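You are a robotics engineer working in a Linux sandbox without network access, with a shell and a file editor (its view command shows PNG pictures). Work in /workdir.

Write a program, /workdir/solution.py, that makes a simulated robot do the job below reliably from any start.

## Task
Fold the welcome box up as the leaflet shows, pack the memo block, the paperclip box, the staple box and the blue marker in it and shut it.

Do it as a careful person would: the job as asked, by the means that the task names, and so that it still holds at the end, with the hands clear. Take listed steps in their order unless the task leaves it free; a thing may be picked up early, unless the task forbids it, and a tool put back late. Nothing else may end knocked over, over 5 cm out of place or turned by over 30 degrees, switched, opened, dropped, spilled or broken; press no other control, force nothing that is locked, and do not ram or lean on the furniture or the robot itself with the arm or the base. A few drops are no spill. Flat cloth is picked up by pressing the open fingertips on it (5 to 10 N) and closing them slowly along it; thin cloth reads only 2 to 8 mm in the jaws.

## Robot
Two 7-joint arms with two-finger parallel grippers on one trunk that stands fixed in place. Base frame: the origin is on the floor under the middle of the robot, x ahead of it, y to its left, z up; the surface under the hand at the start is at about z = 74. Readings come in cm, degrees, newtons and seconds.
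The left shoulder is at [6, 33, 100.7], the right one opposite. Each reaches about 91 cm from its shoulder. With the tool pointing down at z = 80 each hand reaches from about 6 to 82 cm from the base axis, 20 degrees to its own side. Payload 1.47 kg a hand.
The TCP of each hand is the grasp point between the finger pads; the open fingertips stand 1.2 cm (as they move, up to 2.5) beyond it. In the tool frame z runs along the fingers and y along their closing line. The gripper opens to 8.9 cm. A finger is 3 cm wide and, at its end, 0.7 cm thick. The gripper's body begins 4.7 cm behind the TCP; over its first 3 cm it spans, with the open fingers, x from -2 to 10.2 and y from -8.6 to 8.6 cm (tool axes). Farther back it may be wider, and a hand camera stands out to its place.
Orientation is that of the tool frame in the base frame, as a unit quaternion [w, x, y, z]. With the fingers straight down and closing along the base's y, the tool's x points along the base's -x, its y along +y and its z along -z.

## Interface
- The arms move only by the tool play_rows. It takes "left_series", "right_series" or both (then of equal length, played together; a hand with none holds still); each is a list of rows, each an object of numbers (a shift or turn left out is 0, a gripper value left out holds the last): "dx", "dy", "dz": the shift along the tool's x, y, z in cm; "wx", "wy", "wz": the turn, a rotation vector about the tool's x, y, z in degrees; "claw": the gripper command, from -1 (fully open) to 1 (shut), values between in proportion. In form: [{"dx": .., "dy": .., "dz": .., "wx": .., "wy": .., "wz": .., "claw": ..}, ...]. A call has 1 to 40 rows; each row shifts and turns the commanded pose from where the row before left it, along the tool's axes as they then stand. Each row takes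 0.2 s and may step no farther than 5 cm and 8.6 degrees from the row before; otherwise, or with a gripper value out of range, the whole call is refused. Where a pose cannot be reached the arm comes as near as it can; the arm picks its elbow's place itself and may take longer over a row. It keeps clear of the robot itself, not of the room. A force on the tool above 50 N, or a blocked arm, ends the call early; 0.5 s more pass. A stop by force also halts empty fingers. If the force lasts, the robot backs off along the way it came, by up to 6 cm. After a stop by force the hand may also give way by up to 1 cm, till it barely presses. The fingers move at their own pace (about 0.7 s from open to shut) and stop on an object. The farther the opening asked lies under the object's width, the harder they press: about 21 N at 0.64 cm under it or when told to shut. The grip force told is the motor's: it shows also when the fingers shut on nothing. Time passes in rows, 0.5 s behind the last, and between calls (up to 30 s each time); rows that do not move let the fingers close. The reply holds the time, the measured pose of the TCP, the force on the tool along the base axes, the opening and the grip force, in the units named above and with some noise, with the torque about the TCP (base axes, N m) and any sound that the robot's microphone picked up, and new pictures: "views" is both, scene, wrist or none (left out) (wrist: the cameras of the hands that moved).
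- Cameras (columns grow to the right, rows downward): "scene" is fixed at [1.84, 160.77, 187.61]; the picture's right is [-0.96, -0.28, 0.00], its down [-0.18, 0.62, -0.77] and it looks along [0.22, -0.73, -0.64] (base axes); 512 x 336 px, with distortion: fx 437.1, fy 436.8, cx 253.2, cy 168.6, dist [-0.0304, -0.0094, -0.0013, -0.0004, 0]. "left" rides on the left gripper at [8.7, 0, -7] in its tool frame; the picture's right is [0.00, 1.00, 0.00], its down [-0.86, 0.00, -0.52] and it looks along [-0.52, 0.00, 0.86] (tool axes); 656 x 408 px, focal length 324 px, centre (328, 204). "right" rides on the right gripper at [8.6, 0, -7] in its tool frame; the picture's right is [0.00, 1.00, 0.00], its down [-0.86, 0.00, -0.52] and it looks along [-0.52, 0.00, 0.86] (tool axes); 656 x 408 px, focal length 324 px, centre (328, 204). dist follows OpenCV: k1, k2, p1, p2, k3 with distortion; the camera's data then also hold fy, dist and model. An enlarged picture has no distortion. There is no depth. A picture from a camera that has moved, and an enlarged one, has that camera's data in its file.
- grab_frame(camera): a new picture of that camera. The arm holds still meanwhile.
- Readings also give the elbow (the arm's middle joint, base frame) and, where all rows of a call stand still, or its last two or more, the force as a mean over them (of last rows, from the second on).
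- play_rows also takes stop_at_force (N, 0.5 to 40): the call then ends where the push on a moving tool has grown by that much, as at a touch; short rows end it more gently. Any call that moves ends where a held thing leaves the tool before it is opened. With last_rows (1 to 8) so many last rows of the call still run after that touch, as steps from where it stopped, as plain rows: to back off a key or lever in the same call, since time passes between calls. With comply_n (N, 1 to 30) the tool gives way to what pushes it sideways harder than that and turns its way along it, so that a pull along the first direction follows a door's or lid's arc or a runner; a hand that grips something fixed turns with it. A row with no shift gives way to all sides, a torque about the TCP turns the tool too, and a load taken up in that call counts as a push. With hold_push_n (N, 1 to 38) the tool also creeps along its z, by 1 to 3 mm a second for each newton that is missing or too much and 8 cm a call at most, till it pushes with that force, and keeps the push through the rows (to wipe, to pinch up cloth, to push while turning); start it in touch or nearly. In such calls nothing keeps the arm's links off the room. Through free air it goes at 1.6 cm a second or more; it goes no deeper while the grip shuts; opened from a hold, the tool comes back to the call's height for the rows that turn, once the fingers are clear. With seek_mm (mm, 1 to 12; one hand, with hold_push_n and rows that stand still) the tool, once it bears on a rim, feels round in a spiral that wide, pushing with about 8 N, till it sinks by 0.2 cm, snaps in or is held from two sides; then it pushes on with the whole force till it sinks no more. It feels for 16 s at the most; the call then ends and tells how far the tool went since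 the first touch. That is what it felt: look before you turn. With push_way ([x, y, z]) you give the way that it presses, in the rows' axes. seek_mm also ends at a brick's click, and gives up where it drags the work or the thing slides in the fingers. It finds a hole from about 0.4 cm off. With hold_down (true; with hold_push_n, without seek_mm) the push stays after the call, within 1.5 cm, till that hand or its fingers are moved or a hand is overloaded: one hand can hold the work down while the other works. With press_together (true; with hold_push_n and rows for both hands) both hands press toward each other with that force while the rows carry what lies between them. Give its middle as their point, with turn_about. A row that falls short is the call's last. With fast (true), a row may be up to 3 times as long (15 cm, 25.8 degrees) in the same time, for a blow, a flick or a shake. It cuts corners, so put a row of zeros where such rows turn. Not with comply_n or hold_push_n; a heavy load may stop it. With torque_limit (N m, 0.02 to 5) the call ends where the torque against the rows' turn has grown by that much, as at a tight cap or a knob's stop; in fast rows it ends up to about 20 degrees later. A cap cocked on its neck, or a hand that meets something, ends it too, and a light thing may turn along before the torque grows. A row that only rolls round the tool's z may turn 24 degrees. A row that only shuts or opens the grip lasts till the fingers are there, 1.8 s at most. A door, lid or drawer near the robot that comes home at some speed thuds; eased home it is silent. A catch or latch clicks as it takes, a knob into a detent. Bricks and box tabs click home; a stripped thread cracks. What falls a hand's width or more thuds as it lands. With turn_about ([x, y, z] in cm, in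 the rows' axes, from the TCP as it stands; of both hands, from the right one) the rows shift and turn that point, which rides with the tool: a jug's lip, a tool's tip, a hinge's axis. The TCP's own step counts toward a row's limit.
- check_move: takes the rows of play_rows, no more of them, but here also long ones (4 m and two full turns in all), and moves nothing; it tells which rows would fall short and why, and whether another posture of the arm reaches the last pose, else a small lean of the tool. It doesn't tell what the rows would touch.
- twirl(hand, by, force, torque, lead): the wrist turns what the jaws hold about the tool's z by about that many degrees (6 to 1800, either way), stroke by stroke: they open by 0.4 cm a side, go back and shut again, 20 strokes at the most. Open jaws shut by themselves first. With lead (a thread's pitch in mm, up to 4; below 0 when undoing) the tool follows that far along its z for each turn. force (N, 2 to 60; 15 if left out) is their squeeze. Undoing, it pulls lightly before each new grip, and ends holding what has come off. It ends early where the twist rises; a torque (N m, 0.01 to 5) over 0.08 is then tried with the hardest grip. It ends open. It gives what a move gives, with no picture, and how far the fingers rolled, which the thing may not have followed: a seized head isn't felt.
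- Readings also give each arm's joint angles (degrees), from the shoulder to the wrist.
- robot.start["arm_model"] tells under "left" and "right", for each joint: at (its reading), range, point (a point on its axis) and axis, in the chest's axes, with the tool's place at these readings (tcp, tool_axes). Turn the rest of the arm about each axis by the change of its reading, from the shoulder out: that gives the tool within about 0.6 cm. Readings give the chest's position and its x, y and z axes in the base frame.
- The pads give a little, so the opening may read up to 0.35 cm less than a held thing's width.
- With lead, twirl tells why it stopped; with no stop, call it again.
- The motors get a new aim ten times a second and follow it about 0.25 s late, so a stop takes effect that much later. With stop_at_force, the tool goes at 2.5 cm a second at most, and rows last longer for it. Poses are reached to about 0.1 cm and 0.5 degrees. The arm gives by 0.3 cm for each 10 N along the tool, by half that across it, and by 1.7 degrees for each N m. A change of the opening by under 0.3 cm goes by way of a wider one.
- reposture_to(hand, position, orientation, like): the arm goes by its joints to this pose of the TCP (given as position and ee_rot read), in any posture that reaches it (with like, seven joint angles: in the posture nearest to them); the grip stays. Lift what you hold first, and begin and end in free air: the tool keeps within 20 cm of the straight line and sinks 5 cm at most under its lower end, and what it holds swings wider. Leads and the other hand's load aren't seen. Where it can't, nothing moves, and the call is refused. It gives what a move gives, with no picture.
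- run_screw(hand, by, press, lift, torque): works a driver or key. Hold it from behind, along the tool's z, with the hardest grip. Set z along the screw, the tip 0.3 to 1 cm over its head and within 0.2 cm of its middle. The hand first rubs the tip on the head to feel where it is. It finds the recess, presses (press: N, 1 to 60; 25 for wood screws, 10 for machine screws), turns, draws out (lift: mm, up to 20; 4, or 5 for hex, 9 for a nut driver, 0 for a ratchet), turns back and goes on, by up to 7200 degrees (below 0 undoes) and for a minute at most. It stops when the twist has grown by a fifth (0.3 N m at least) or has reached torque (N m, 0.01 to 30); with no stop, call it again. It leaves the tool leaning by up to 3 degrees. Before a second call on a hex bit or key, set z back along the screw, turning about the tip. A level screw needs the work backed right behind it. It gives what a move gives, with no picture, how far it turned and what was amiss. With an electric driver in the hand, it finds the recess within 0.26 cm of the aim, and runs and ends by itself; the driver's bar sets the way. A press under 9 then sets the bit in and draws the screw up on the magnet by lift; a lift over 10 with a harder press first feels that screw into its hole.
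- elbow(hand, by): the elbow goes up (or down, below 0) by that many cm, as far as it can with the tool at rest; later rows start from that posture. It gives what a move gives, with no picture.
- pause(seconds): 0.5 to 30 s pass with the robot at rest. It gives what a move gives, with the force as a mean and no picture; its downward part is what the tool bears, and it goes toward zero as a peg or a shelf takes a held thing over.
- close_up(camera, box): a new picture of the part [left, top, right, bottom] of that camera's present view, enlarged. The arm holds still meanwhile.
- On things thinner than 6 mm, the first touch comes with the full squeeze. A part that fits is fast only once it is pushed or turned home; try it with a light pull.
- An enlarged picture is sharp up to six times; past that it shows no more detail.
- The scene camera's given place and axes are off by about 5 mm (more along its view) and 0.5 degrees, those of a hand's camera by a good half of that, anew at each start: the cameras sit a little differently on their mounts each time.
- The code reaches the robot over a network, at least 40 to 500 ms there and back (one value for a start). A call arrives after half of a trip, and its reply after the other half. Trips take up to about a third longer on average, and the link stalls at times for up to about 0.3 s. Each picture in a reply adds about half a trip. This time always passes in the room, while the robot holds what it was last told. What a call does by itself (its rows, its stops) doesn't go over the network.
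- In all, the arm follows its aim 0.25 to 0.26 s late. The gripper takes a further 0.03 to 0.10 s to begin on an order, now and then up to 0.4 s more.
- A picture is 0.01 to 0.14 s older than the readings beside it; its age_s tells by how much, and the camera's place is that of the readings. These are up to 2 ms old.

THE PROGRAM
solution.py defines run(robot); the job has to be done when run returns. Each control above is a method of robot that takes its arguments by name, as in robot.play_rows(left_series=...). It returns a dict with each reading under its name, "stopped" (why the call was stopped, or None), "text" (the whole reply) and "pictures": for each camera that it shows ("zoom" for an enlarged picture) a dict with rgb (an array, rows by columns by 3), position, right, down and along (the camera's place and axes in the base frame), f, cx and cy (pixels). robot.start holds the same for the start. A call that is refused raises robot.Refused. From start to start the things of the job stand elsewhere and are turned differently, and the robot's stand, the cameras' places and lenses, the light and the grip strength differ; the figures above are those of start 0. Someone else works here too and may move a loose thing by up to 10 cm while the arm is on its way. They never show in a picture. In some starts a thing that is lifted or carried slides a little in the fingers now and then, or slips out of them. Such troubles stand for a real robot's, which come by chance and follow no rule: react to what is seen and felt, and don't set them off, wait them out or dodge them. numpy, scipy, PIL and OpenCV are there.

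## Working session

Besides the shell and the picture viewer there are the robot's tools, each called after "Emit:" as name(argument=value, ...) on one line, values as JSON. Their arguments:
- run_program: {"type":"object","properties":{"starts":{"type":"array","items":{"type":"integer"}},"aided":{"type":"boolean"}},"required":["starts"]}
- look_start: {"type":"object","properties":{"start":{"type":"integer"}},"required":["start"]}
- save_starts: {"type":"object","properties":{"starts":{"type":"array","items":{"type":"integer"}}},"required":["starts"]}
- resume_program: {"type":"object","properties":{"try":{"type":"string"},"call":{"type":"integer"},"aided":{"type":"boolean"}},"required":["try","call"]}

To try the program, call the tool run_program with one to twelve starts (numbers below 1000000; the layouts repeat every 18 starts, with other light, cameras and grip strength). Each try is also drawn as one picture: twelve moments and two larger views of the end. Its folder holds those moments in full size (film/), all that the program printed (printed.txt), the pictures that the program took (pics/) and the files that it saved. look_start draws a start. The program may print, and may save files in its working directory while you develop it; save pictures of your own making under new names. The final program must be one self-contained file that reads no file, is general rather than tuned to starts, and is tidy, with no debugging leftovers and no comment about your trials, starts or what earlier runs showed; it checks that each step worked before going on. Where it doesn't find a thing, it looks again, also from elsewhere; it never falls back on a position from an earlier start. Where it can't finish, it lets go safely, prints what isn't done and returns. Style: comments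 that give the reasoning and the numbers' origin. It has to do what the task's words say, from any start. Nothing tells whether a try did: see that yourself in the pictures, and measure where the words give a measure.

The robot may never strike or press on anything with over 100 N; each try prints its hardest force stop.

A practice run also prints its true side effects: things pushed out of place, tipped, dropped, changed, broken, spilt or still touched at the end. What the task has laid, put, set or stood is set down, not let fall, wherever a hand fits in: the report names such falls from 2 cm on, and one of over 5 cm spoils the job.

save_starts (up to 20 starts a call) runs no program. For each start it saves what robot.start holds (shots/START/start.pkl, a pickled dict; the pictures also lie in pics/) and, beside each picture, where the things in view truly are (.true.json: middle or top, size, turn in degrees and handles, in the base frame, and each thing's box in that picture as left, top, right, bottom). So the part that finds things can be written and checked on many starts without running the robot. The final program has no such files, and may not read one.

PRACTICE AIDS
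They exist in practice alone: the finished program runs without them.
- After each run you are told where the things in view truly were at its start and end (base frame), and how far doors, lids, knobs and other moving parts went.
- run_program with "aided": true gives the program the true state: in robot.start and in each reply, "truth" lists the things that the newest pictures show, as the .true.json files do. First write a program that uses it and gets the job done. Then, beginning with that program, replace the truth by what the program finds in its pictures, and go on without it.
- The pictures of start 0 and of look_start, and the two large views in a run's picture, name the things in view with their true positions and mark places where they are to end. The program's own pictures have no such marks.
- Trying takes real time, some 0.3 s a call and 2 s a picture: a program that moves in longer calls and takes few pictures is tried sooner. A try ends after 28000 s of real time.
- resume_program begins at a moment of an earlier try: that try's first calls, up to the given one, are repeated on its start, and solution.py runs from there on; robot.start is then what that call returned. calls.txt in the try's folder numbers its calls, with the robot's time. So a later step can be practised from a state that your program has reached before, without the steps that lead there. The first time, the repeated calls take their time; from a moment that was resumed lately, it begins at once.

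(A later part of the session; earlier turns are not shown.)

View /workdir/v/a.png

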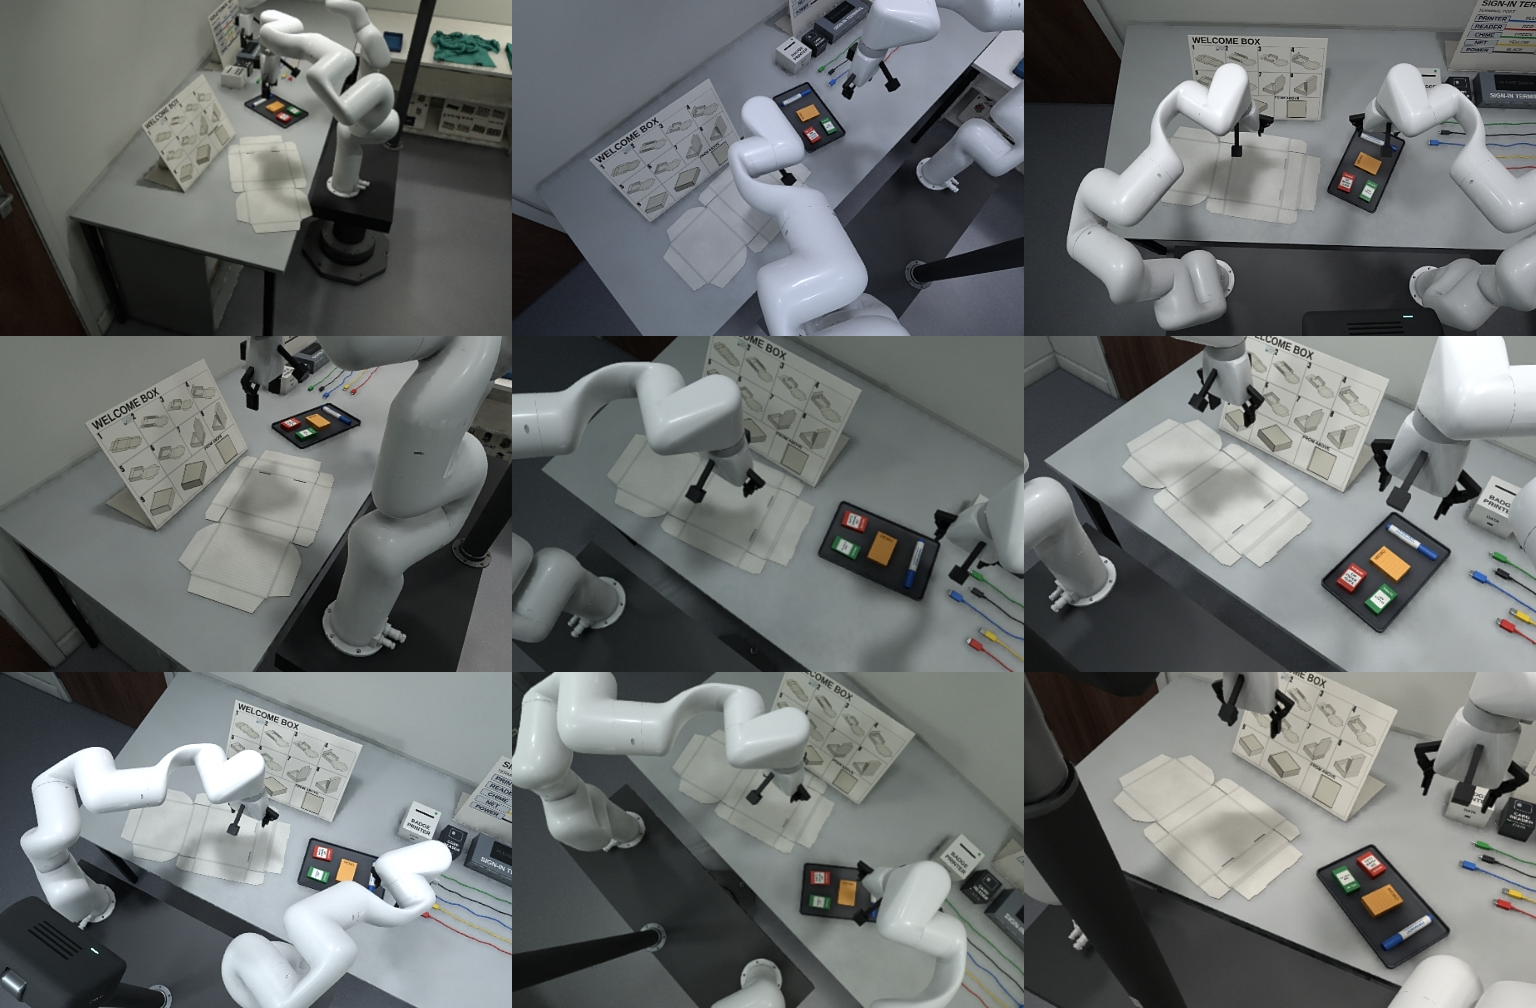

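View /workdir/v/c.png

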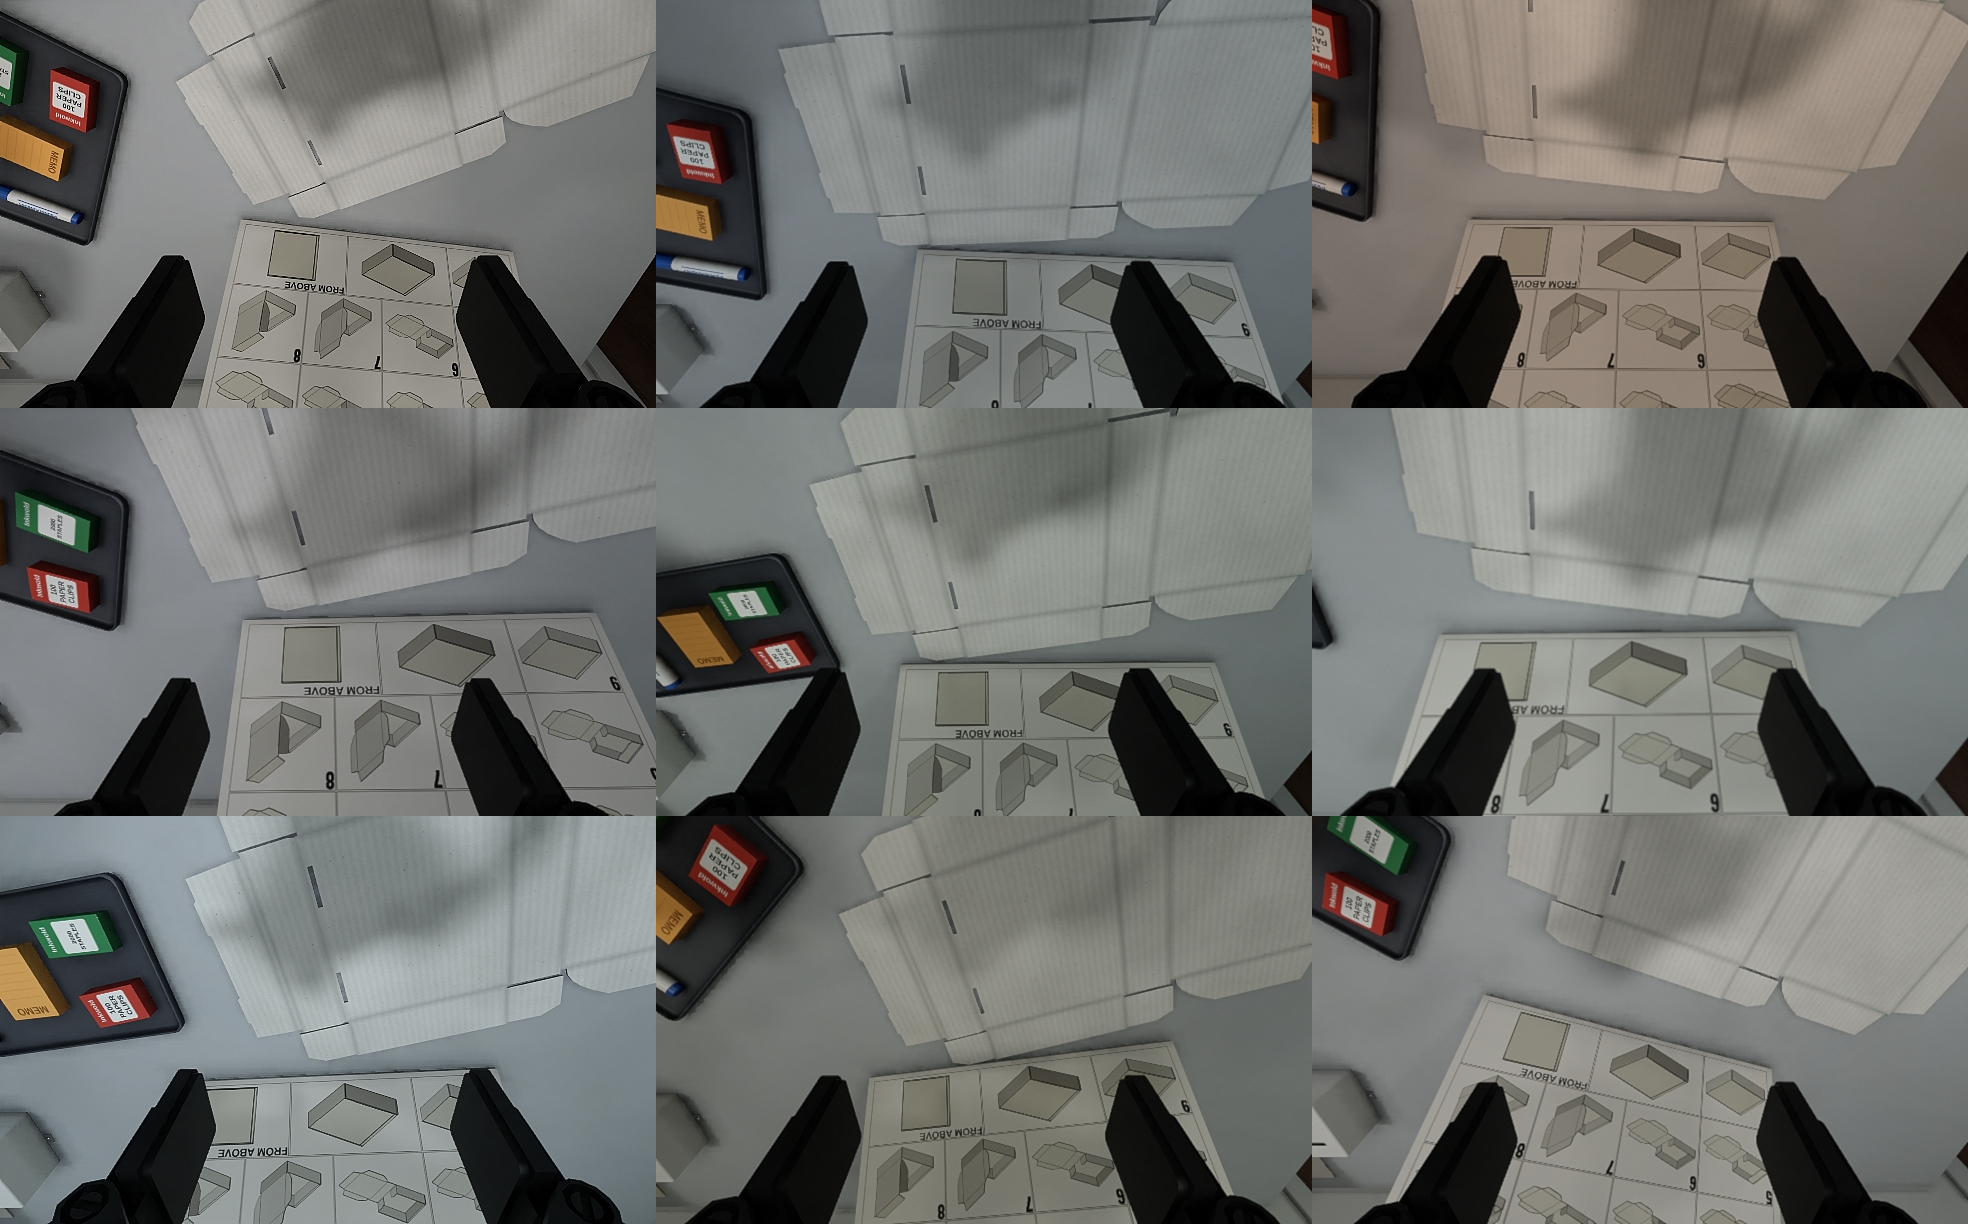

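```bash
cd /workdir; cat > lib0.py <<'E'
import numpy as np, cv2, pickle
from scipy.spatial.transform import Rotation as Rot
def qR(q): return Rot.from_quat([q[1],q[2],q[3],q[0]]).as_matrix()
def Rq(R):
    q=Rot.from_matrix(R).as_quat(); return [float(q[3]),float(q[0]),float(q[1]),float(q[2])]
def rows_to(p0,R0,p1,R1,step=4.0,ang=8.0,n=None,claw=None):
    rv=Rot.from_matrix(R0.T@R1).as_rotvec()
    if n is None: n=int(max(1,np.ceil(np.linalg.norm(p1-p0)/step),np.ceil(np.degrees(np.linalg.norm(rv))/ang)))
    rows=[];R=R0
    for i in range(n):
        d=R.T@((p1-p0)/n); w=np.degrees(rv/n)
        r=dict(dx=d[0],dy=d[1],dz=d[2],wx=w[0],wy=w[1],wz=w[2]); r={k:float(v) for k,v in r.items()}
        if claw is not None: r['claw']=claw
        rows.append(r); R=R@Rot.from_rotvec(rv/n).as_matrix()
    return rows
E
cat lib0.py > solution.py; cat >> solution.py <<'E'
def run(robot):
    s=robot.start
    print(s['truth'])
    p=np.array(s['left_position']);R=qR(s['left_ee_rot'])
    R1=Rot.from_euler('y',-20,degrees=True).as_matrix()@R
    r=robot.play_rows(left_series=rows_to(p,R,np.array([45,20,103.]),R1),views='both')
    print(r['text'])
    for b in [[130,80,330,205],[330,80,530,205],[130,190,330,315],[330,190,530,315],[130,280,330,405],[330,280,530,405]]:
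        z=robot.close_up(camera='left',box=b)
    print({k:(v if k!='rgb' else v.shape) for k,v in z['pictures']['zoom'].items()})
    p=np.array(r['left_position']);R=qR(r['left_ee_rot'])
    r=robot.play_rows(left_series=rows_to(p,R,np.array([52,20,108.]),qR([0,0,1,0])@Rot.from_euler('y',20,degrees=True).as_matrix()),views='both')
    print(r['text']); print(r['truth'])
    pickle.dump(r,open('r.pkl','wb'))
E
```

```text
(no output)
```

Emit:
run_program(starts=[2], aided=true)

```text
start 2: the program ran to its end; ended at 5 s after 8 calls; force stops 0; side effects: none; picture: runs/002_start2/film.png
truly, at the start (base frame, cm): welcome box middle [40.1, 21.3, 74.1], turned -7.0 degrees; memo block middle [44.8, -14.9, 75.3], turned -27.0 degrees; welcome box inside top [40.2, 21.5, 74.3], turned -7.0 degrees; paperclip box middle [38.2, -7.7, 75.4], turned -111.0 degrees; staple box middle [35.5, -14.8, 75.3], turned -118.0 degrees; blue marker middle [53.0, -18.2, 75.3], turned 158.0 degrees; stationery tray middle [44.4, -14.7, 74.7], turned -115.0 degrees; welcome box back wall middle [41.5, 33.0, 74.1], turned to -0.0 degrees (shut 90.0, open 0.0); welcome box right side middle [52.3, 19.9, 74.1], turned to 0.0 degrees (shut 90.0, open 0.0); blue marker cap middle [51.1, -22.6, 75.3], turned 158.0 degrees; welcome box right back ear middle [53.6, 31.5, 74.1], turned to 0.0 degrees (shut 90.0, open 0.0); welcome box front wall middle [38.8, 9.7, 74.1], turned to -0.0 degrees (shut 90.0, open 0.0); welcome box leaflet middle [70.0, 21.6, 87.3], turned -90.0 degrees; welcome box left side middle [28.0, 22.8, 74.1], turned to 0.0 degrees (shut 90.0, open 0.0); welcome box right front ear middle [50.9, 8.2, 74.1], turned to -0.0 degrees (shut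 90.0, open 0.0); welcome box left back ear middle [29.4, 34.4, 74.1], turned to 0.0 degrees (shut 90.0, open 0.0)
truly, at the end (base frame, cm): welcome box middle [40.1, 21.3, 74.1], turned -7.0 degrees; memo block middle [44.8, -14.9, 75.3], turned -27.0 degrees; welcome box inside top [40.2, 21.5, 74.3], turned -7.0 degrees; paperclip box middle [38.2, -7.7, 75.4], turned -111.0 degrees; staple box middle [35.5, -14.8, 75.3], turned -118.0 degrees; blue marker middle [53.0, -18.2, 75.3], turned 158.0 degrees; stationery tray middle [44.4, -14.7, 74.7], turned -115.0 degrees; welcome box leaflet middle [70.0, 21.6, 87.3], turned -90.0 degrees; blue marker cap middle [51.1, -22.6, 75.3], turned 158.0 degrees; welcome box right side middle [52.3, 19.9, 74.1], turned to 0.0 degrees (shut 90.0, open 0.0); welcome box inner wall middle [38.1, 4.0, 74.1], turned to -0.0 degrees (shut 90.0, open 0.0); welcome box right back ear middle [53.6, 31.5, 74.1], turned to 0.0 degrees (shut 90.0, open 0.0); welcome box right front ear middle [50.9, 8.2, 74.1], turned to -0.0 degrees (shut 90.0, open 0.0); welcome box wall top middle [38.4, 6.8, 74.1], turned to -0.0 degrees (shut 90.0, open 0.0); welcome box front wall middle [38.8, 9.7, 74.1], turned to -0.0 degrees (shut 90.0, open 0.0); welcome box back wall middle [41.5, 33.0, 74.1], turned to -0.0 degrees (shut 90.0, open 0.0)
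truly, parts that move: welcome box back wall turns from 90 (shut) to 0 (open) degrees: -0 at the start, -0 to -0 on the way, -0 at the end; welcome box right side turns from 90 (shut) to 0 (open) degrees: 0 at the start, 0 to 0 on the way, 0 at the end; welcome box right back ear turns from 90 (shut) to 0 (open) degrees: 0 at the start, 0 to 0 on the way, 0 at the end; welcome box front wall turns from 90 (shut) to 0 (open) degrees: -0 at the start, -0 to -0 on the way, -0 at the end; welcome box left side turns from 90 (shut) to 0 (open) degrees: 0 at the start, 0 to 0 on the way, 0 at the end; welcome box right front ear turns from 90 (shut) to 0 (open) degrees: -0 at the start, -0 to -0 on the way, -0 at the end; welcome box left back ear turns from 90 (shut) to 0 (open) degrees: 0 at the start, 0 to 0 on the way, 0 at the end; welcome box wall top turns from 90 (shut) to 0 (open) degrees: -0 at the start, -0 to -0 on the way, -0 at the end
4.1], 'size': [19.3, 18.3, 0.3], 'yaw': -7.0, 'tilt': 0, 'foot_top_z': [74.0, 74.3]}, {'name': 'memo block', 'centre': [44.8, -14.9, 75.3], 'size': [5.1, 7.6, 1.8], 'yaw': -27.0, 'tilt': 0, 'foot_top_z': [74.4, 76.2]}, {'name': 'welcome box inside', 'top': [40.2, 21.5, 74.3], 'size': [16.6, 14.6], 'yaw': -7.0}, {'name': 'paperclip box', 'centre': [38.2, -7.7, 75.4], 'size': [4.0, 6.0, 2.0], 'yaw': -111.0, 'tilt': 0, 'foot_top_z': [74.4, 76.4]}, {'name': 'staple box', 'centre': [35.5, -14.8, 75.3], 'size': [3.6, 6.6, 1.8], 'yaw': -118.0, 'tilt': 0, 'foot_top_z': [74.4, 76.2]}, {'name': 'blue marker', 'centre': [53.0, -18.2, 75.3], 'size': [1.8, 1.8, 12.6], 'yaw': 158.0, 'tilt': 90, 'foot_top_z': [74.2, 76.4]}, {'name': 'stationery tray', 'centre': [44.4, -14.7, 74.7], 'size': [17.0, 28.0, 1.4], 'yaw': -115.0, 'tilt': 0, 'foot_top_z':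 [74.0, 75.4]}, {'name': 'welcome box leaflet', 'centre': [70.0, 21.6, 87.3], 'size': [42.0, 19.3, 26.5], 'yaw': -90.0, 'tilt': 0, 'foot_top_z': [74.0, 100.5]}, {'name': 'blue marker cap', 'centre': [51.1, -22.6, 75.3], 'size': [1.8, 1.8, 4.6], 'yaw': 158.0, 'tilt': 90, 'foot_top_z': [74.2, 76.4]}, {'name': 'welcome box right side', 'centre': [52.3, 19.9, 74.1], 'moves': 'turns', 'axis': [-0.12, -0.99, 0.0], 'pivot': [49.7, 20.2, 74.1], 'now': 0.0, 'shut_open': [90.0, 0.0]}, {'name': 'welcome box inner wall', 'centre': [38.1, 4.0, 74.1], 'handles': [[37.9, 2.3, 74.1]], 'moves': 'turns', 'axis': [-0.99, 0.12, 0.0], 'pivot': [38.4, 6.5, 74.1], 'now': -0.0, 'shut_open': [90.0, 0.0]}, {'name': 'welcome box right back ear', 'centre': [53.6, 31.5, 74.1], 'handles': [[53.5, 33.7, 74.1]], 'moves': 'turns', 'axis': [0.99, -0.12, 0.0], 'pivot': [53.4, 28.6, 74.1], 'now': 0.0, 'shut_open': [90.0, 0.0]}, {'name': 'welcome box right front ear', 'centre': [50.9, 8.2, 74.1], 'handles': [[50.2, 6.0, 74.1]], 'moves': 'turns', 'axis': [-0.99, 0.12, 0.0], 'pivot': [51.3, 11.1, 74.1], 'now': -0.0, 'shut_open': [90.0, 0.0]}, {'name': 'welcome box wall top', 'centre': [38.4, 6.8, 74.1], 'moves': 'turns', 'axis': [-0.99, 0.12, 0.0], 'pivot': [38.5, 7.2, 74.1], 'now': -0.0, 'shut_open': [90.0, 0.0]}, {'name': 'welcome box front wall', 'centre': [38.8, 9.7, 74.1], 'moves': 'turns', 'axis': [-0.99, 0.12, 0.0], 'pivot': [39.1, 12.2, 74.1], 'now': -0.0, 'shut_open': [90.0, 0.0]}, {'name': 'welcome box back wall', 'centre': [41.5, 33.0, 74.1], 'moves': 'turns', 'axis': [0.99, -0.12, 0.0], 'pivot': [41.2, 30.4, 74.1], 'now': -0.0, 'shut_open': [90.0, 0.0]}]
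```

```bash
cd /workdir; ls -R runs/002_start2; cat runs/002_start2/calls.txt; grep -v "^\[" runs/002_start2/printed.txt | cut -c1-400
```

```text
runs/002_start2:
calls.txt
film
film.png
pics
printed.txt
r.pkl
solution.py

runs/002_start2/film:
00_0s.png
01_0s.png
02_1s.png
03_1s.png
04_1s.png
05_1s.png
06_5s.png
07_5s.png
08_5s.png
09_5s.png
10_5s.png
11_5s.png

runs/002_start2/pics:
000_left.json
000_left.png
000_right.json
000_right.png
000_scene.json
000_scene.png
001_left.json
001_left.png
001_scene.json
001_scene.png
002_zoom.json
002_zoom.png
003_zoom.json
003_zoom.png
004_zoom.json
004_zoom.png
005_zoom.json
005_zoom.png
006_zoom.json
006_zoom.png
007_zoom.json
007_zoom.png
008_left.json
008_left.png
008_scene.json
008_scene.png
1 1.3 s play_rows
2 1.6 s close_up
3 1.8 s close_up
4 2.0 s close_up
5 2.2 s close_up
6 2.4 s close_up
7 2.6 s close_up
8 4.5 s play_rows
t: 1.3
left_position: [44.96, 20.06, 102.94]
left_ee_rot: [0.173, -0.001, 0.985, 0.001]
left_force: [0.6, 0.1, -0.7]
left_ft_torque: [0.04, -0.04, 0.0]
left_width: 8.89
left_grip_force: 0.0
left_joint angles: [64.7, -34.1, -35.5, 136.7, -34.9, 58.7, -133.5]
left_elbow: [2.99, 45.76, 127.43]
right_position: [44.64, -12.22, 104.39]
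right_ee_rot: [0.0, 0.0, 1.0, 0.0]
right_force: [1.2, 0.1, 0.2]
right_ft_torque: [0.01, -0.01, 0.02]
right_width: 8.88
right_grip_force: 0.0
right_joint angles: [42.8, -8.1, -13.5, 112.9, -2.0, 75.0, -150.1]
right_elbow: [7.28, -33.31, 130.6]
left joints allow a turn about the tool's z of: [60.0, -360.0]
chest position: [-0.02, 0.0, 100.7]
chest axes: [[1.0, 0.0, 0.0], [0.0, 1.0, 0.0], [0.0, 0.0, 1.0]]
{'position': array([ 34.58,  20.12, 106.49]), 'right': array([-2.2e-03,  1.0e+00,  9.0e-04]), 'down': array([6.284e-01, 7.000e-04, 7.779e-01]), 'along': array([ 0.7779,  0.0023, -0.6284]), 'f': 1056.7, 'cx': -4.9, 'cy': -248.1, 'age_s': 0.024, 'rgb': (408, 656, 3)}
t: 4.5
left_position: [52.05, 19.91, 108.1]
left_ee_rot: [-0.171, 0.002, 0.985, -0.002]
left_force: [0.5, -0.4, 0.4]
left_ft_torque: [-0.03, -0.02, 0.0]
left_width: 8.89
left_grip_force: 0.0
left_joint angles: [41.7, 22.2, -38.8, 72.2, 15.7, 109.7, -174.8]
left_elbow: [19.23, 25.33, 126.21]
right_position: [44.66, -12.22, 104.4]
right_ee_rot: [0.0, 0.0, 1.0, 0.0]
right_force: [0.0, -0.9, 0.0]
right_ft_torque: [0.05, -0.01, -0.02]
right_width: 8.88
right_grip_force: 0.0
right_joint angles: [42.8, -8.1, -13.5, 112.9, -2.0, 75.0, -150.1]
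right_elbow: [7.28, -33.31, 130.6]
left joints allow a turn about the tool's z of: [0.0, -360.0]
chest position: [-0.01, 0.0, 100.7]
chest axes: [[1.0, -0.0001, 0.0], [0.0001, 1.0, 0.0], [0.0, 0.0, 1.0]]
```

View /workdir/runs/002_start2/film.png

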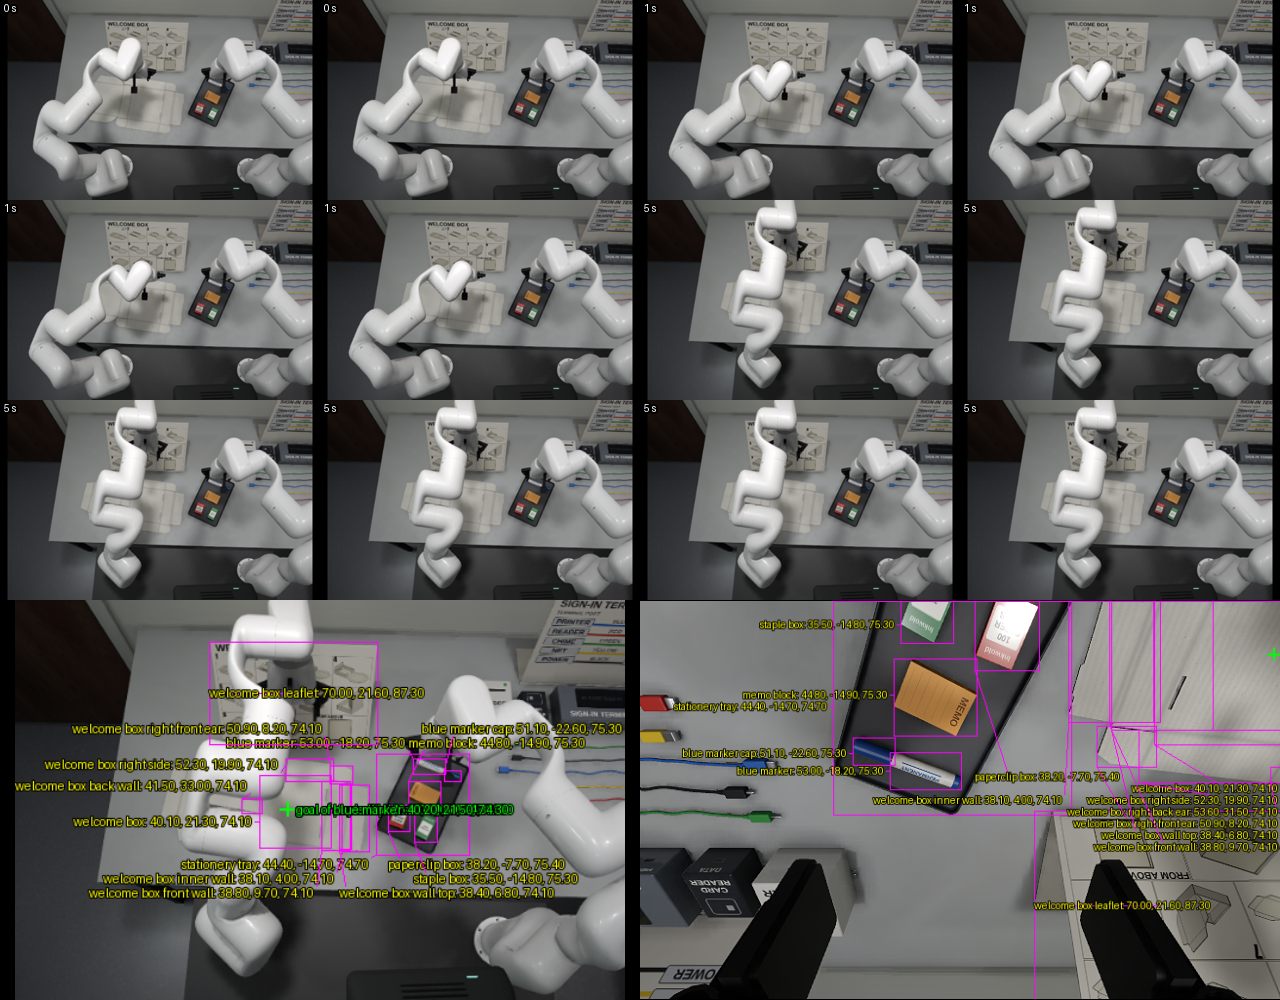

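```bash
cd /workdir/runs/002_start2/pics; python3 -c "
import cv2,numpy as np
I=[cv2.imread(f'00{i}_zoom.png') for i in range(2,8)]
g=np.vstack([np.hstack(I[i:i+2]) for i in (0,2,4)])[::-1,::-1]
cv2.imwrite('/workdir/v/a.png',g)"
```

```text
(no output)
```

View /workdir/v/a.png

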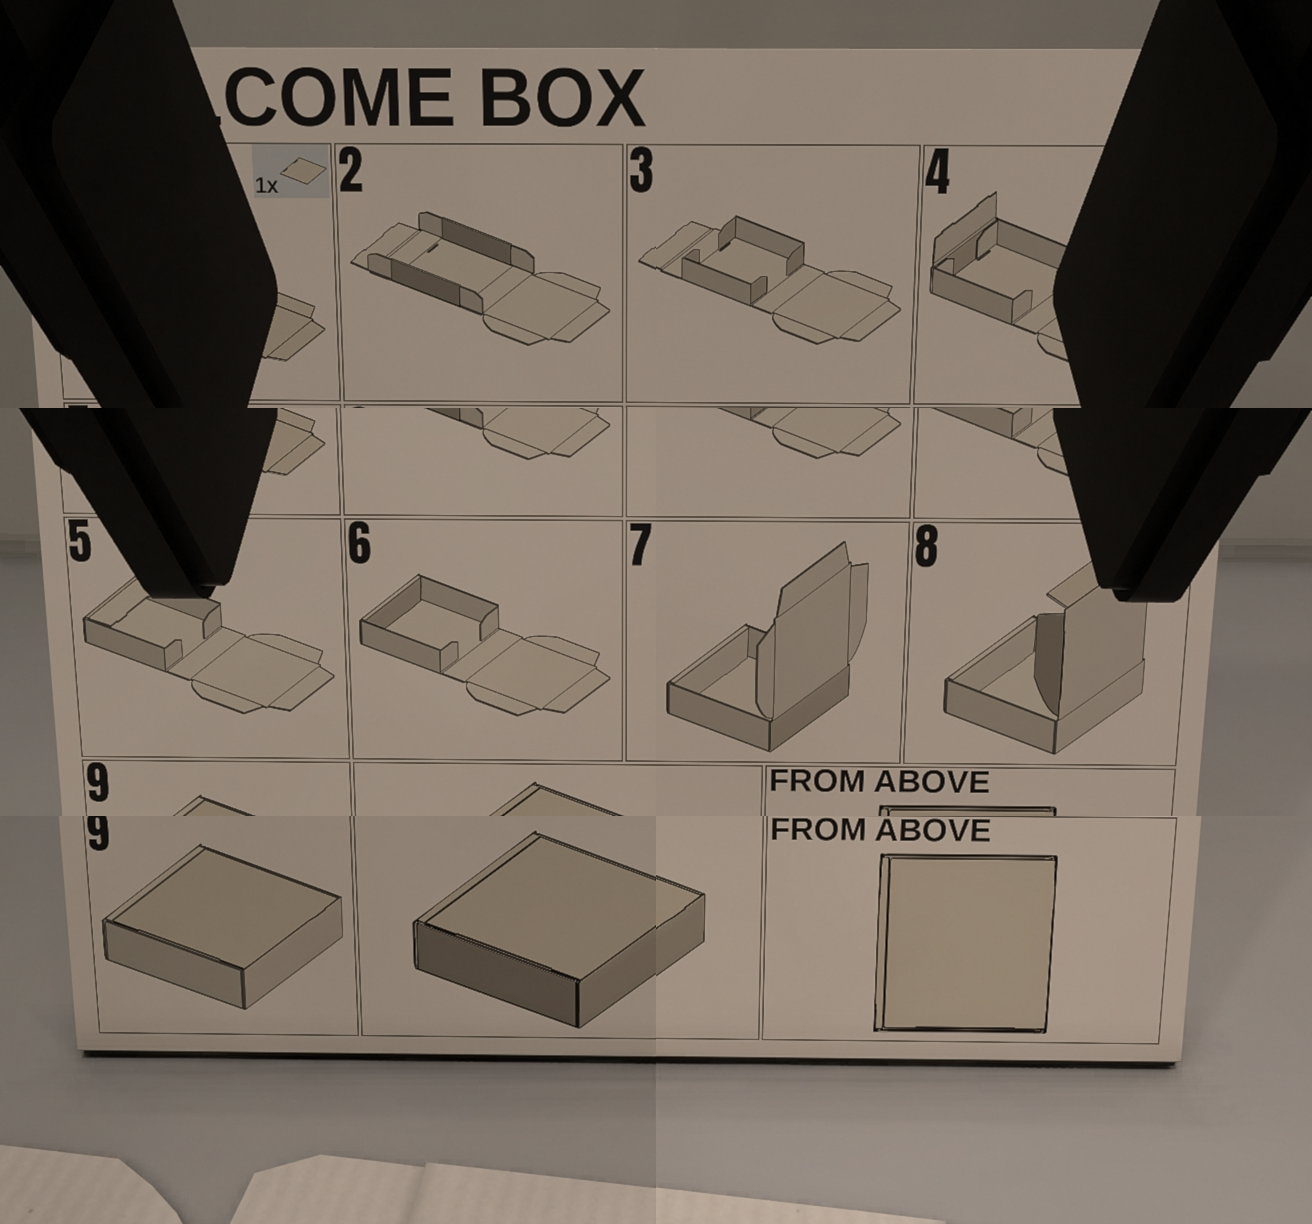

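```bash
cd /workdir; python3 -c "import mujoco" ; python3 -c "import matplotlib"; python3 -c "import scipy,cv2,numpy;print(scipy.__version__,cv2.__version__,numpy.__version__)"; which gcc g++; cat >> lib0.py <<'E'
def Rz(a): return Rot.from_euler('z',a,degrees=True).as_matrix()
def Ry(a): return Rot.from_euler('y',a,degrees=True).as_matrix()
def Rx(a): return Rot.from_euler('x',a,degrees=True).as_matrix()
DOWN=np.diag([-1.,1,-1])
class Bot:
    def __init__(s,robot):
        s.robot=robot; s.r=robot.start; s.log=[]
    def pose(s,h): return np.array(s.r[h+'_position']),qR(s.r[h+'_ee_rot'])
    def go(s,h,p=None,R=None,claw=None,n=None,step=4.0,**kw):
        p0,R0=s.pose(h)
        p=p0 if p is None else np.array(p,float); R=R0 if R is None else R
        s.r=s.robot.play_rows(**{h+'_series':rows_to(p0,R0,p,R,claw=claw,n=n,step=step)},**kw)
        r=s.r
        print(h,'t',r['t'],r[h+'_position'],'err',np.round(np.array(r[h+'_position'])-p,2),'F',r[h+'_force'],'w',r[h+'_width'],r[h+'_joint angles'],r['stopped'])
        s.log.append(r)
        return r
    def save(s): pickle.dump(s.log,open('log.pkl','wb'))
E
cat lib0.py > solution.py; cat >> solution.py <<'E'
def run(robot):
    b=Bot(robot)
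    R=DOWN@Ry(31.2)
    for x,y,z in [(36,10,97),(36,22,97),(36,34,97),(36,46,97),(36,56,97),(44,50,97),(40,32,112)]:
        R=Ry(31.2)@DOWN
        cam=R@np.array([8.7,0,-7])
        b.go('left',np.array([x+4,y,z+8])-cam,R,views='wrist')
    b.go('left',(40,22,100),DOWN)
    # side view of the right gripper
    b.go('right',(40,-8,100),DOWN)
    b.save()
E
```

```text
1.16.1 4.12.0 2.3.5Traceback (most recent call last):
  File "<string>", line 1, in <module>
    import matplotlib
ModuleNotFoundError: No module named 'matplotlib'
which: no gcc in (/usr/local/sbin:/usr/local/bin:/usr/sbin:/usr/bin:/sbin:/bin)
which: no g++ in (/usr/local/sbin:/usr/local/bin:/usr/sbin:/usr/bin:/sbin:/bin)
```

Emit:
run_program(starts=[2], aided=true)

```text
start 2: the program ran to its end; ended at 16 s after 9 calls; force stops 0; side effects: none; picture: runs/003_start2/film.png
truly, at the start (base frame, cm): welcome box middle [40.1, 21.3, 74.1], turned -7.0 degrees; memo block middle [44.8, -14.9, 75.3], turned -27.0 degrees; welcome box inside top [40.2, 21.5, 74.3], turned -7.0 degrees; paperclip box middle [38.2, -7.7, 75.4], turned -111.0 degrees; staple box middle [35.5, -14.8, 75.3], turned -118.0 degrees; blue marker middle [53.0, -18.2, 75.3], turned 158.0 degrees; stationery tray middle [44.4, -14.7, 74.7], turned -115.0 degrees; welcome box back wall middle [41.5, 33.0, 74.1], turned to -0.0 degrees (shut 90.0, open 0.0); welcome box right side middle [52.3, 19.9, 74.1], turned to 0.0 degrees (shut 90.0, open 0.0); blue marker cap middle [51.1, -22.6, 75.3], turned 158.0 degrees; welcome box right back ear middle [53.6, 31.5, 74.1], turned to 0.0 degrees (shut 90.0, open 0.0); welcome box front wall middle [38.8, 9.7, 74.1], turned to -0.0 degrees (shut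 90.0, open 0.0); welcome box leaflet middle [70.0, 21.6, 87.3], turned -90.0 degrees; welcome box left side middle [28.0, 22.8, 74.1], turned to 0.0 degrees (shut 90.0, open 0.0); welcome box right front ear middle [50.9, 8.2, 74.1], turned to -0.0 degrees (shut 90.0, open 0.0); welcome box left back ear middle [29.4, 34.4, 74.1], turned to 0.0 degrees (shut 90.0, open 0.0)
truly, at the end (base frame, cm): welcome box middle [40.1, 21.3, 74.1], turned -7.0 degrees; memo block middle [44.8, -14.9, 75.3], turned -27.0 degrees; welcome box inside top [40.2, 21.5, 74.3], turned -7.0 degrees; paperclip box middle [38.2, -7.7, 75.4], turned -111.0 degrees; staple box middle [35.5, -14.8, 75.3], turned -118.0 degrees; blue marker middle [53.0, -18.2, 75.3], turned 158.0 degrees; stationery tray middle [44.4, -14.7, 74.7], turned -115.0 degrees; welcome box back wall middle [41.5, 33.0, 74.1], turned to -0.0 degrees (shut 90.0, open 0.0); welcome box left side middle [28.0, 22.8, 74.1], turned to 0.0 degrees (shut 90.0, open 0.0); welcome box inner wall middle [38.1, 4.0, 74.1], turned to -0.0 degrees (shut 90.0, open 0.0); welcome box front wall middle [38.8, 9.7, 74.1], turned to -0.0 degrees (shut 90.0, open 0.0); welcome box right side middle [52.3, 19.9, 74.1], turned to 0.0 degrees (shut 90.0, open 0.0); welcome box wall top middle [38.4, 6.8, 74.1], turned to -0.0 degrees (shut 90.0, open 0.0); welcome box left back ear middle [29.4, 34.4, 74.1], turned to 0.0 degrees (shut 90.0, open 0.0); welcome box right back ear middle [53.6, 31.5, 74.1], turned to 0.0 degrees (shut 90.0, open 0.0); blue marker cap middle [51.1, -22.6, 75.3], turned 158.0 degrees
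truly, parts that move: welcome box back wall turns from 90 (shut) to 0 (open) degrees: -0 at the start, -0 to -0 on the way, -0 at the end; welcome box right side turns from 90 (shut) to 0 (open) degrees: 0 at the start, 0 to 0 on the way, 0 at the end; welcome box right back ear turns from 90 (shut) to 0 (open) degrees: 0 at the start, 0 to 0 on the way, 0 at the end; welcome box front wall turns from 90 (shut) to 0 (open) degrees: -0 at the start, -0 to -0 on the way, -0 at the end; welcome box left side turns from 90 (shut) to 0 (open) degrees: 0 at the start, 0 to 0 on the way, 0 at the end; welcome box right front ear turns from 90 (shut) to 0 (open) degrees: -0 at the start, -0 to -0 on the way, -0 at the end; welcome box left back ear turns from 90 (shut) to 0 (open) degrees: 0 at the start, 0 to 0 on the way, 0 at the end; welcome box wall top turns from 90 (shut) to 0 (open) degrees: -0 at the start, -0 to -0 on the way, -0 at the end
left t 1.6 [43.96, 10.0, 94.59] err [0.14 0.   0.08] F [0.8, 0.4, -0.2] w 8.89 [66.6, 28.6, -52.9, 94.0, 28.4, 100.3, -172.1] None
left t 3.3 [43.69, 22.12, 94.51] err [-0.13  0.12  0.  ] F [0.5, -0.3, 0.4] w 8.89 [45.7, 14.6, -37.2, 105.2, 12.5, 94.7, -175.4] None
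left t 5.4 [43.7, 33.73, 94.41] err [-0.12 -0.27 -0.1 ] F [-0.1, 0.7, 0.0] w 8.89 [-35.7, 12.2, 37.8, 108.1, -5.6, 93.7, -175.3] None
left t 7.1 [43.91, 46.11, 94.58] err [0.09 0.11 0.07] F [-0.1, 0.2, -0.1] w 8.89 [-70.8, 28.0, 67.5, 102.2, -25.1, 100.0, -175.3] None
left t 9.2 [43.88, 55.92, 94.47] err [ 0.06 -0.08 -0.04] F [-0.5, 0.5, 0.0] w 8.89 [-79.3, 46.5, 78.5, 92.3, -43.7, 111.1, -175.4] None
left t 11.4 [51.69, 50.01, 94.57] err [-0.13  0.01  0.06] F [-0.4, 0.5, 0.0] w 8.89 [-57.9, 51.7, 70.9, 75.3, -43.3, 115.6, -170.8] None
left t 13.3 [47.9, 32.11, 109.49] err [ 0.08  0.11 -0.02] F [0.2, 0.8, 0.4] w 8.89 [-47.7, 38.7, 79.6, 70.8, -24.3, 127.2, -152.0] None
left t 14.8 [39.98, 21.93, 100.1] err [-0.02 -0.07  0.1 ] F [-0.6, -0.3, 0.1] w 8.89 [-94.9, 43.1, 128.0, 131.8, -33.2, 79.8, -131.3] None
right t 15.8 [40.06, -8.06, 100.03] err [ 0.06 -0.06  0.03] F [0.9, 0.1, -0.6] w 8.88 [45.7, -10.4, -8.7, 122.4, -1.8, 67.8, -142.2] None
```

```bash
cd /workdir; python3 -c "import mujoco;print(mujoco.__version__)"; cat > an1.py <<'E'
import pickle,numpy as np,cv2,json
log=pickle.load(open('runs/003_start2/log.pkl','rb'))
seen={}
for r in log:
    for t in r.get('truth',[]): seen[t['name']]=t
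c=np.array([40.1,21.3]);a=np.radians(-7)
M=np.array([[np.cos(a),np.sin(a)],[-np.sin(a),np.cos(a)]])
for n,t in seen.items():
    if 'pivot' in t:
        print(n,'c',np.round(M@(np.array(t['centre'][:2])-c),2),'piv',np.round(M@(np.array(t['pivot'][:2])-c),2),'ax',np.round(M@t['axis'][:2],1),t['shut_open'],[np.round(M@(np.array(h[:2])-c),2) for h in t.get('handles',[])])
S=20
xs=np.arange(-18,18,1/S);ys=np.arange(-24,42,1/S)
X,Y=np.meshgrid(xs,ys,indexing='ij')
P=np.stack([c[0]+M[0,0]*X+M[1,0]*Y,c[1]+M[0,1]*X+M[1,1]*Y,np.full_like(X,74.3)],-1)
out=np.zeros(X.shape+(3,));best=np.full(X.shape,1e9)
for r in log[:7]:
    p=r['pictures']['left'];d=P-p['position']
    z=d@p['along'];u=d@p['right']/z*p['f']+p['cx'];v=d@p['down']/z*p['f']+p['cy']
    im=cv2.remap(p['rgb'],u.astype('f4')-.5,v.astype('f4')-.5,cv2.INTER_CUBIC)
    ok=(u>2)&(u<654)&(v>2)&(v<406)&~((v>240)&(abs(u-328)>110))
    sc=np.where(ok,np.linalg.norm(d,axis=-1),1e9)
    m=sc<best;out[m]=im[m];best[m]=sc[m]
cv2.imwrite('v/a.png',out[:,:,::-1].astype('u1'))
E
python3 an1.py
```

```text
3.10.0
welcome box front wall c [  0.12 -11.67] piv [ 0.12 -9.15] ax [-1. -0.] [90.0, 0.0] []
welcome box wall top c [  0.08 -14.6 ] piv [  0.13 -14.19] ax [-1. -0.] [90.0, 0.0] []
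welcome box right front ear c [ 12.32 -11.69] piv [12.36 -8.76] ax [-1. -0.] [90.0, 0.0] [array([ 11.89, -13.96])]
welcome box inner wall c [  0.12 -17.41] piv [  0.12 -14.9 ] ax [-1. -0.] [90.0, 0.0] [array([  0.13, -19.13])]
welcome box right side c [12.28  0.1 ] piv [9.66 0.08] ax [ 0. -1.] [90.0, 0.0] []
welcome box left front ear c [-12.16 -11.77] piv [-12.21  -8.85] ax [-1. -0.] [90.0, 0.0] [array([-11.07, -14.05])]
welcome box left side c [-1.219e+01  1.000e-02] piv [-9.58  0.03] ax [-0.  1.] [90.0, 0.0] []
welcome box back wall c [-0.04 11.78] piv [-0.02  9.17] ax [1. 0.] [90.0, 0.0] []
welcome box right back ear c [12.16 11.77] piv [12.31  8.87] ax [1. 0.] [90.0, 0.0] [array([11.79, 13.94])]
welcome box left back ear c [-12.22  11.7 ] piv [-12.26   8.77] ax [1. 0.] [90.0, 0.0] [array([-11.17,  13.84])]
welcome box lid c [ 0.   22.97] piv [-0.04 14.3 ] ax [1. 0.] [90.0, 0.0] []
welcome box right lid wing c [11.14 23.33] piv [ 9.17 22.99] ax [ 0. -1.] [90.0, 0.0] [array([12.61, 24.52])]
welcome box left lid wing c [-11.21  23.21] piv [-9.26 22.94] ax [-0.  1.] [90.0, 0.0] [array([-12.77,  24.43])]
welcome box lid flap c [-0.11 33.74] piv [-0.06 31.63] ax [1. 0.] [90.0, 0.0] [array([-0.07, 35.05])]
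```

View /workdir/v/a.png

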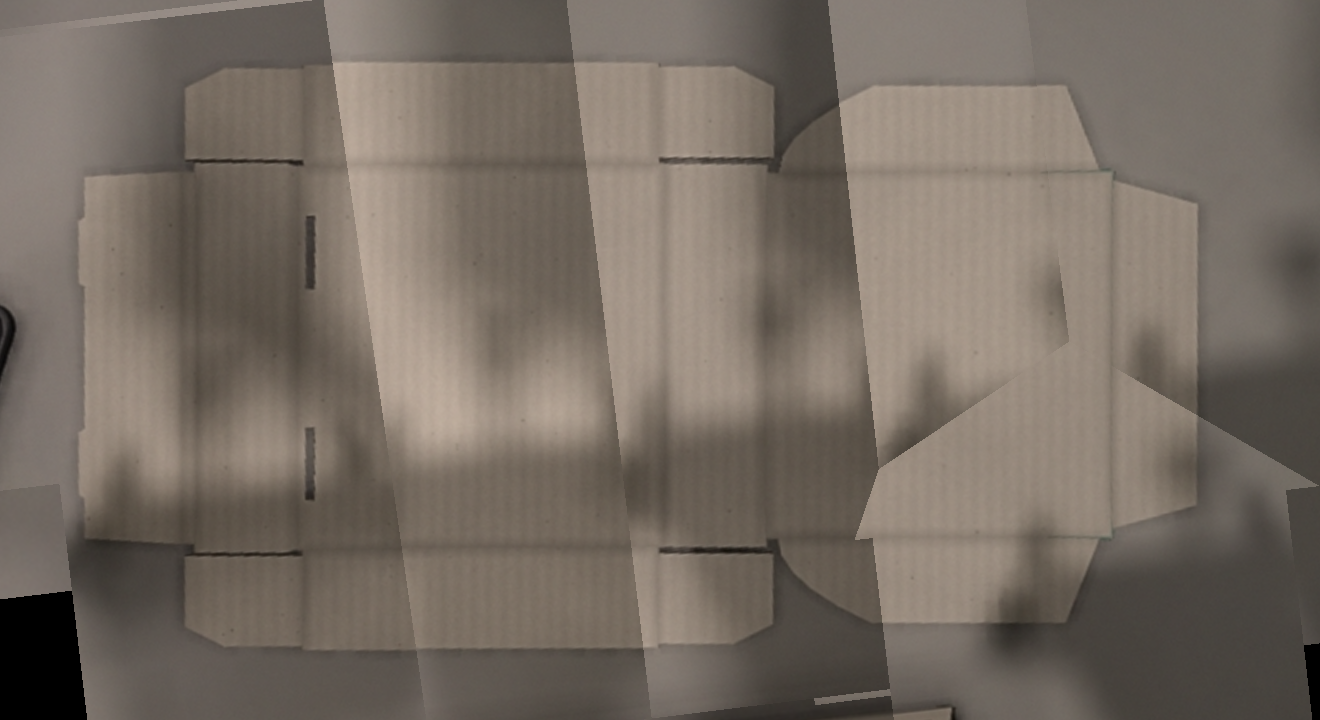

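```bash
cd /workdir; cat lib0.py > solution.py; cat >> solution.py <<'E'
def run(robot):
    b=Bot(robot)
    def rep(tag,r,h='left'):
        b.r=r;print(tag,r['t'],r[h+'_position'],r[h+'_force'],r[h+'_width'],r['stopped'])
    # gripper pictures: left camera looks along -y at the right hand
    b.go('right',(40,-14,104),Rz(90)@DOWN)
    Rl=Rx(-60)@Rz(90)@DOWN
    b.go('left',(40,18,96),Rz(90)@DOWN)
    b.go('left',(40,18,101),Rx(-58.8)@Rz(-90)@Rz(180)@DOWN if False else Rx(-121.2+0)@Rz(90)@DOWN if False else Rx(-58.8)@Rz(-90+180)@DOWN,views='wrist')
    print(b.r['pictures']['left']['along'],b.r['pictures']['left']['position'])
    b.log.append(robot.grab_frame(camera='left'))
    b.go('right',claw=1,n=5);b.log.append(robot.grab_frame(camera='left'))
    b.go('right',R=DOWN);b.log.append(robot.grab_frame(camera='left'))
    b.go('left',(40,18,100),Rz(90)@DOWN)
    # table touch with left hand
    b.go('left',(30,48,90),Rz(90)@DOWN)
    b.go('left',(24,45,78),Rz(90)@DOWN)
    rep('touch open',robot.play_rows(left_series=[dict(dz=0.3)]*15,stop_at_force=3));print(b.r['text'])
    for i in range(2): rep('still',robot.play_rows(left_series=[dict(dz=0)]*3))
    for i in range(4): rep('down.1',robot.play_rows(left_series=[dict(dz=0.1)]+[dict(dz=0)]*3))
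    for i in range(2): rep('still',robot.play_rows(left_series=[dict(dz=0)]*3))
    rep('pause',robot.pause(seconds=2))
    for i in range(5): rep('up.1',robot.play_rows(left_series=[dict(dz=-0.1)]+[dict(dz=0)]*3))
    rep('up',robot.play_rows(left_series=[dict(dz=-2.5)]+[dict(claw=1)]*5))
    rep('touch closed',robot.play_rows(left_series=[dict(dz=0.1)]*25,stop_at_force=2))
    rep('still',robot.play_rows(left_series=[dict(dz=0)]*3))
    rep('hold',robot.play_rows(left_series=[dict(dz=0)]*10,hold_push_n=15,hold_down=True));print(b.r['text'])
    rep('pause',robot.pause(seconds=2))
    rep('right',robot.play_rows(right_series=[dict(dz=-1)]*2))
    rep('still',robot.play_rows(left_series=[dict(dz=0)]*3))
    rep('up',robot.play_rows(left_series=[dict(dz=-2)]))
    for i in range(6): rep('x.1',robot.play_rows(left_series=[dict(dx=0.1)]+[dict(dz=0)]*2))
    for i in range(6): rep('x-.1',robot.play_rows(left_series=[dict(dx=-0.1)]+[dict(dz=0)]*2))
    b.save()
E
```

```text
(no output)
```

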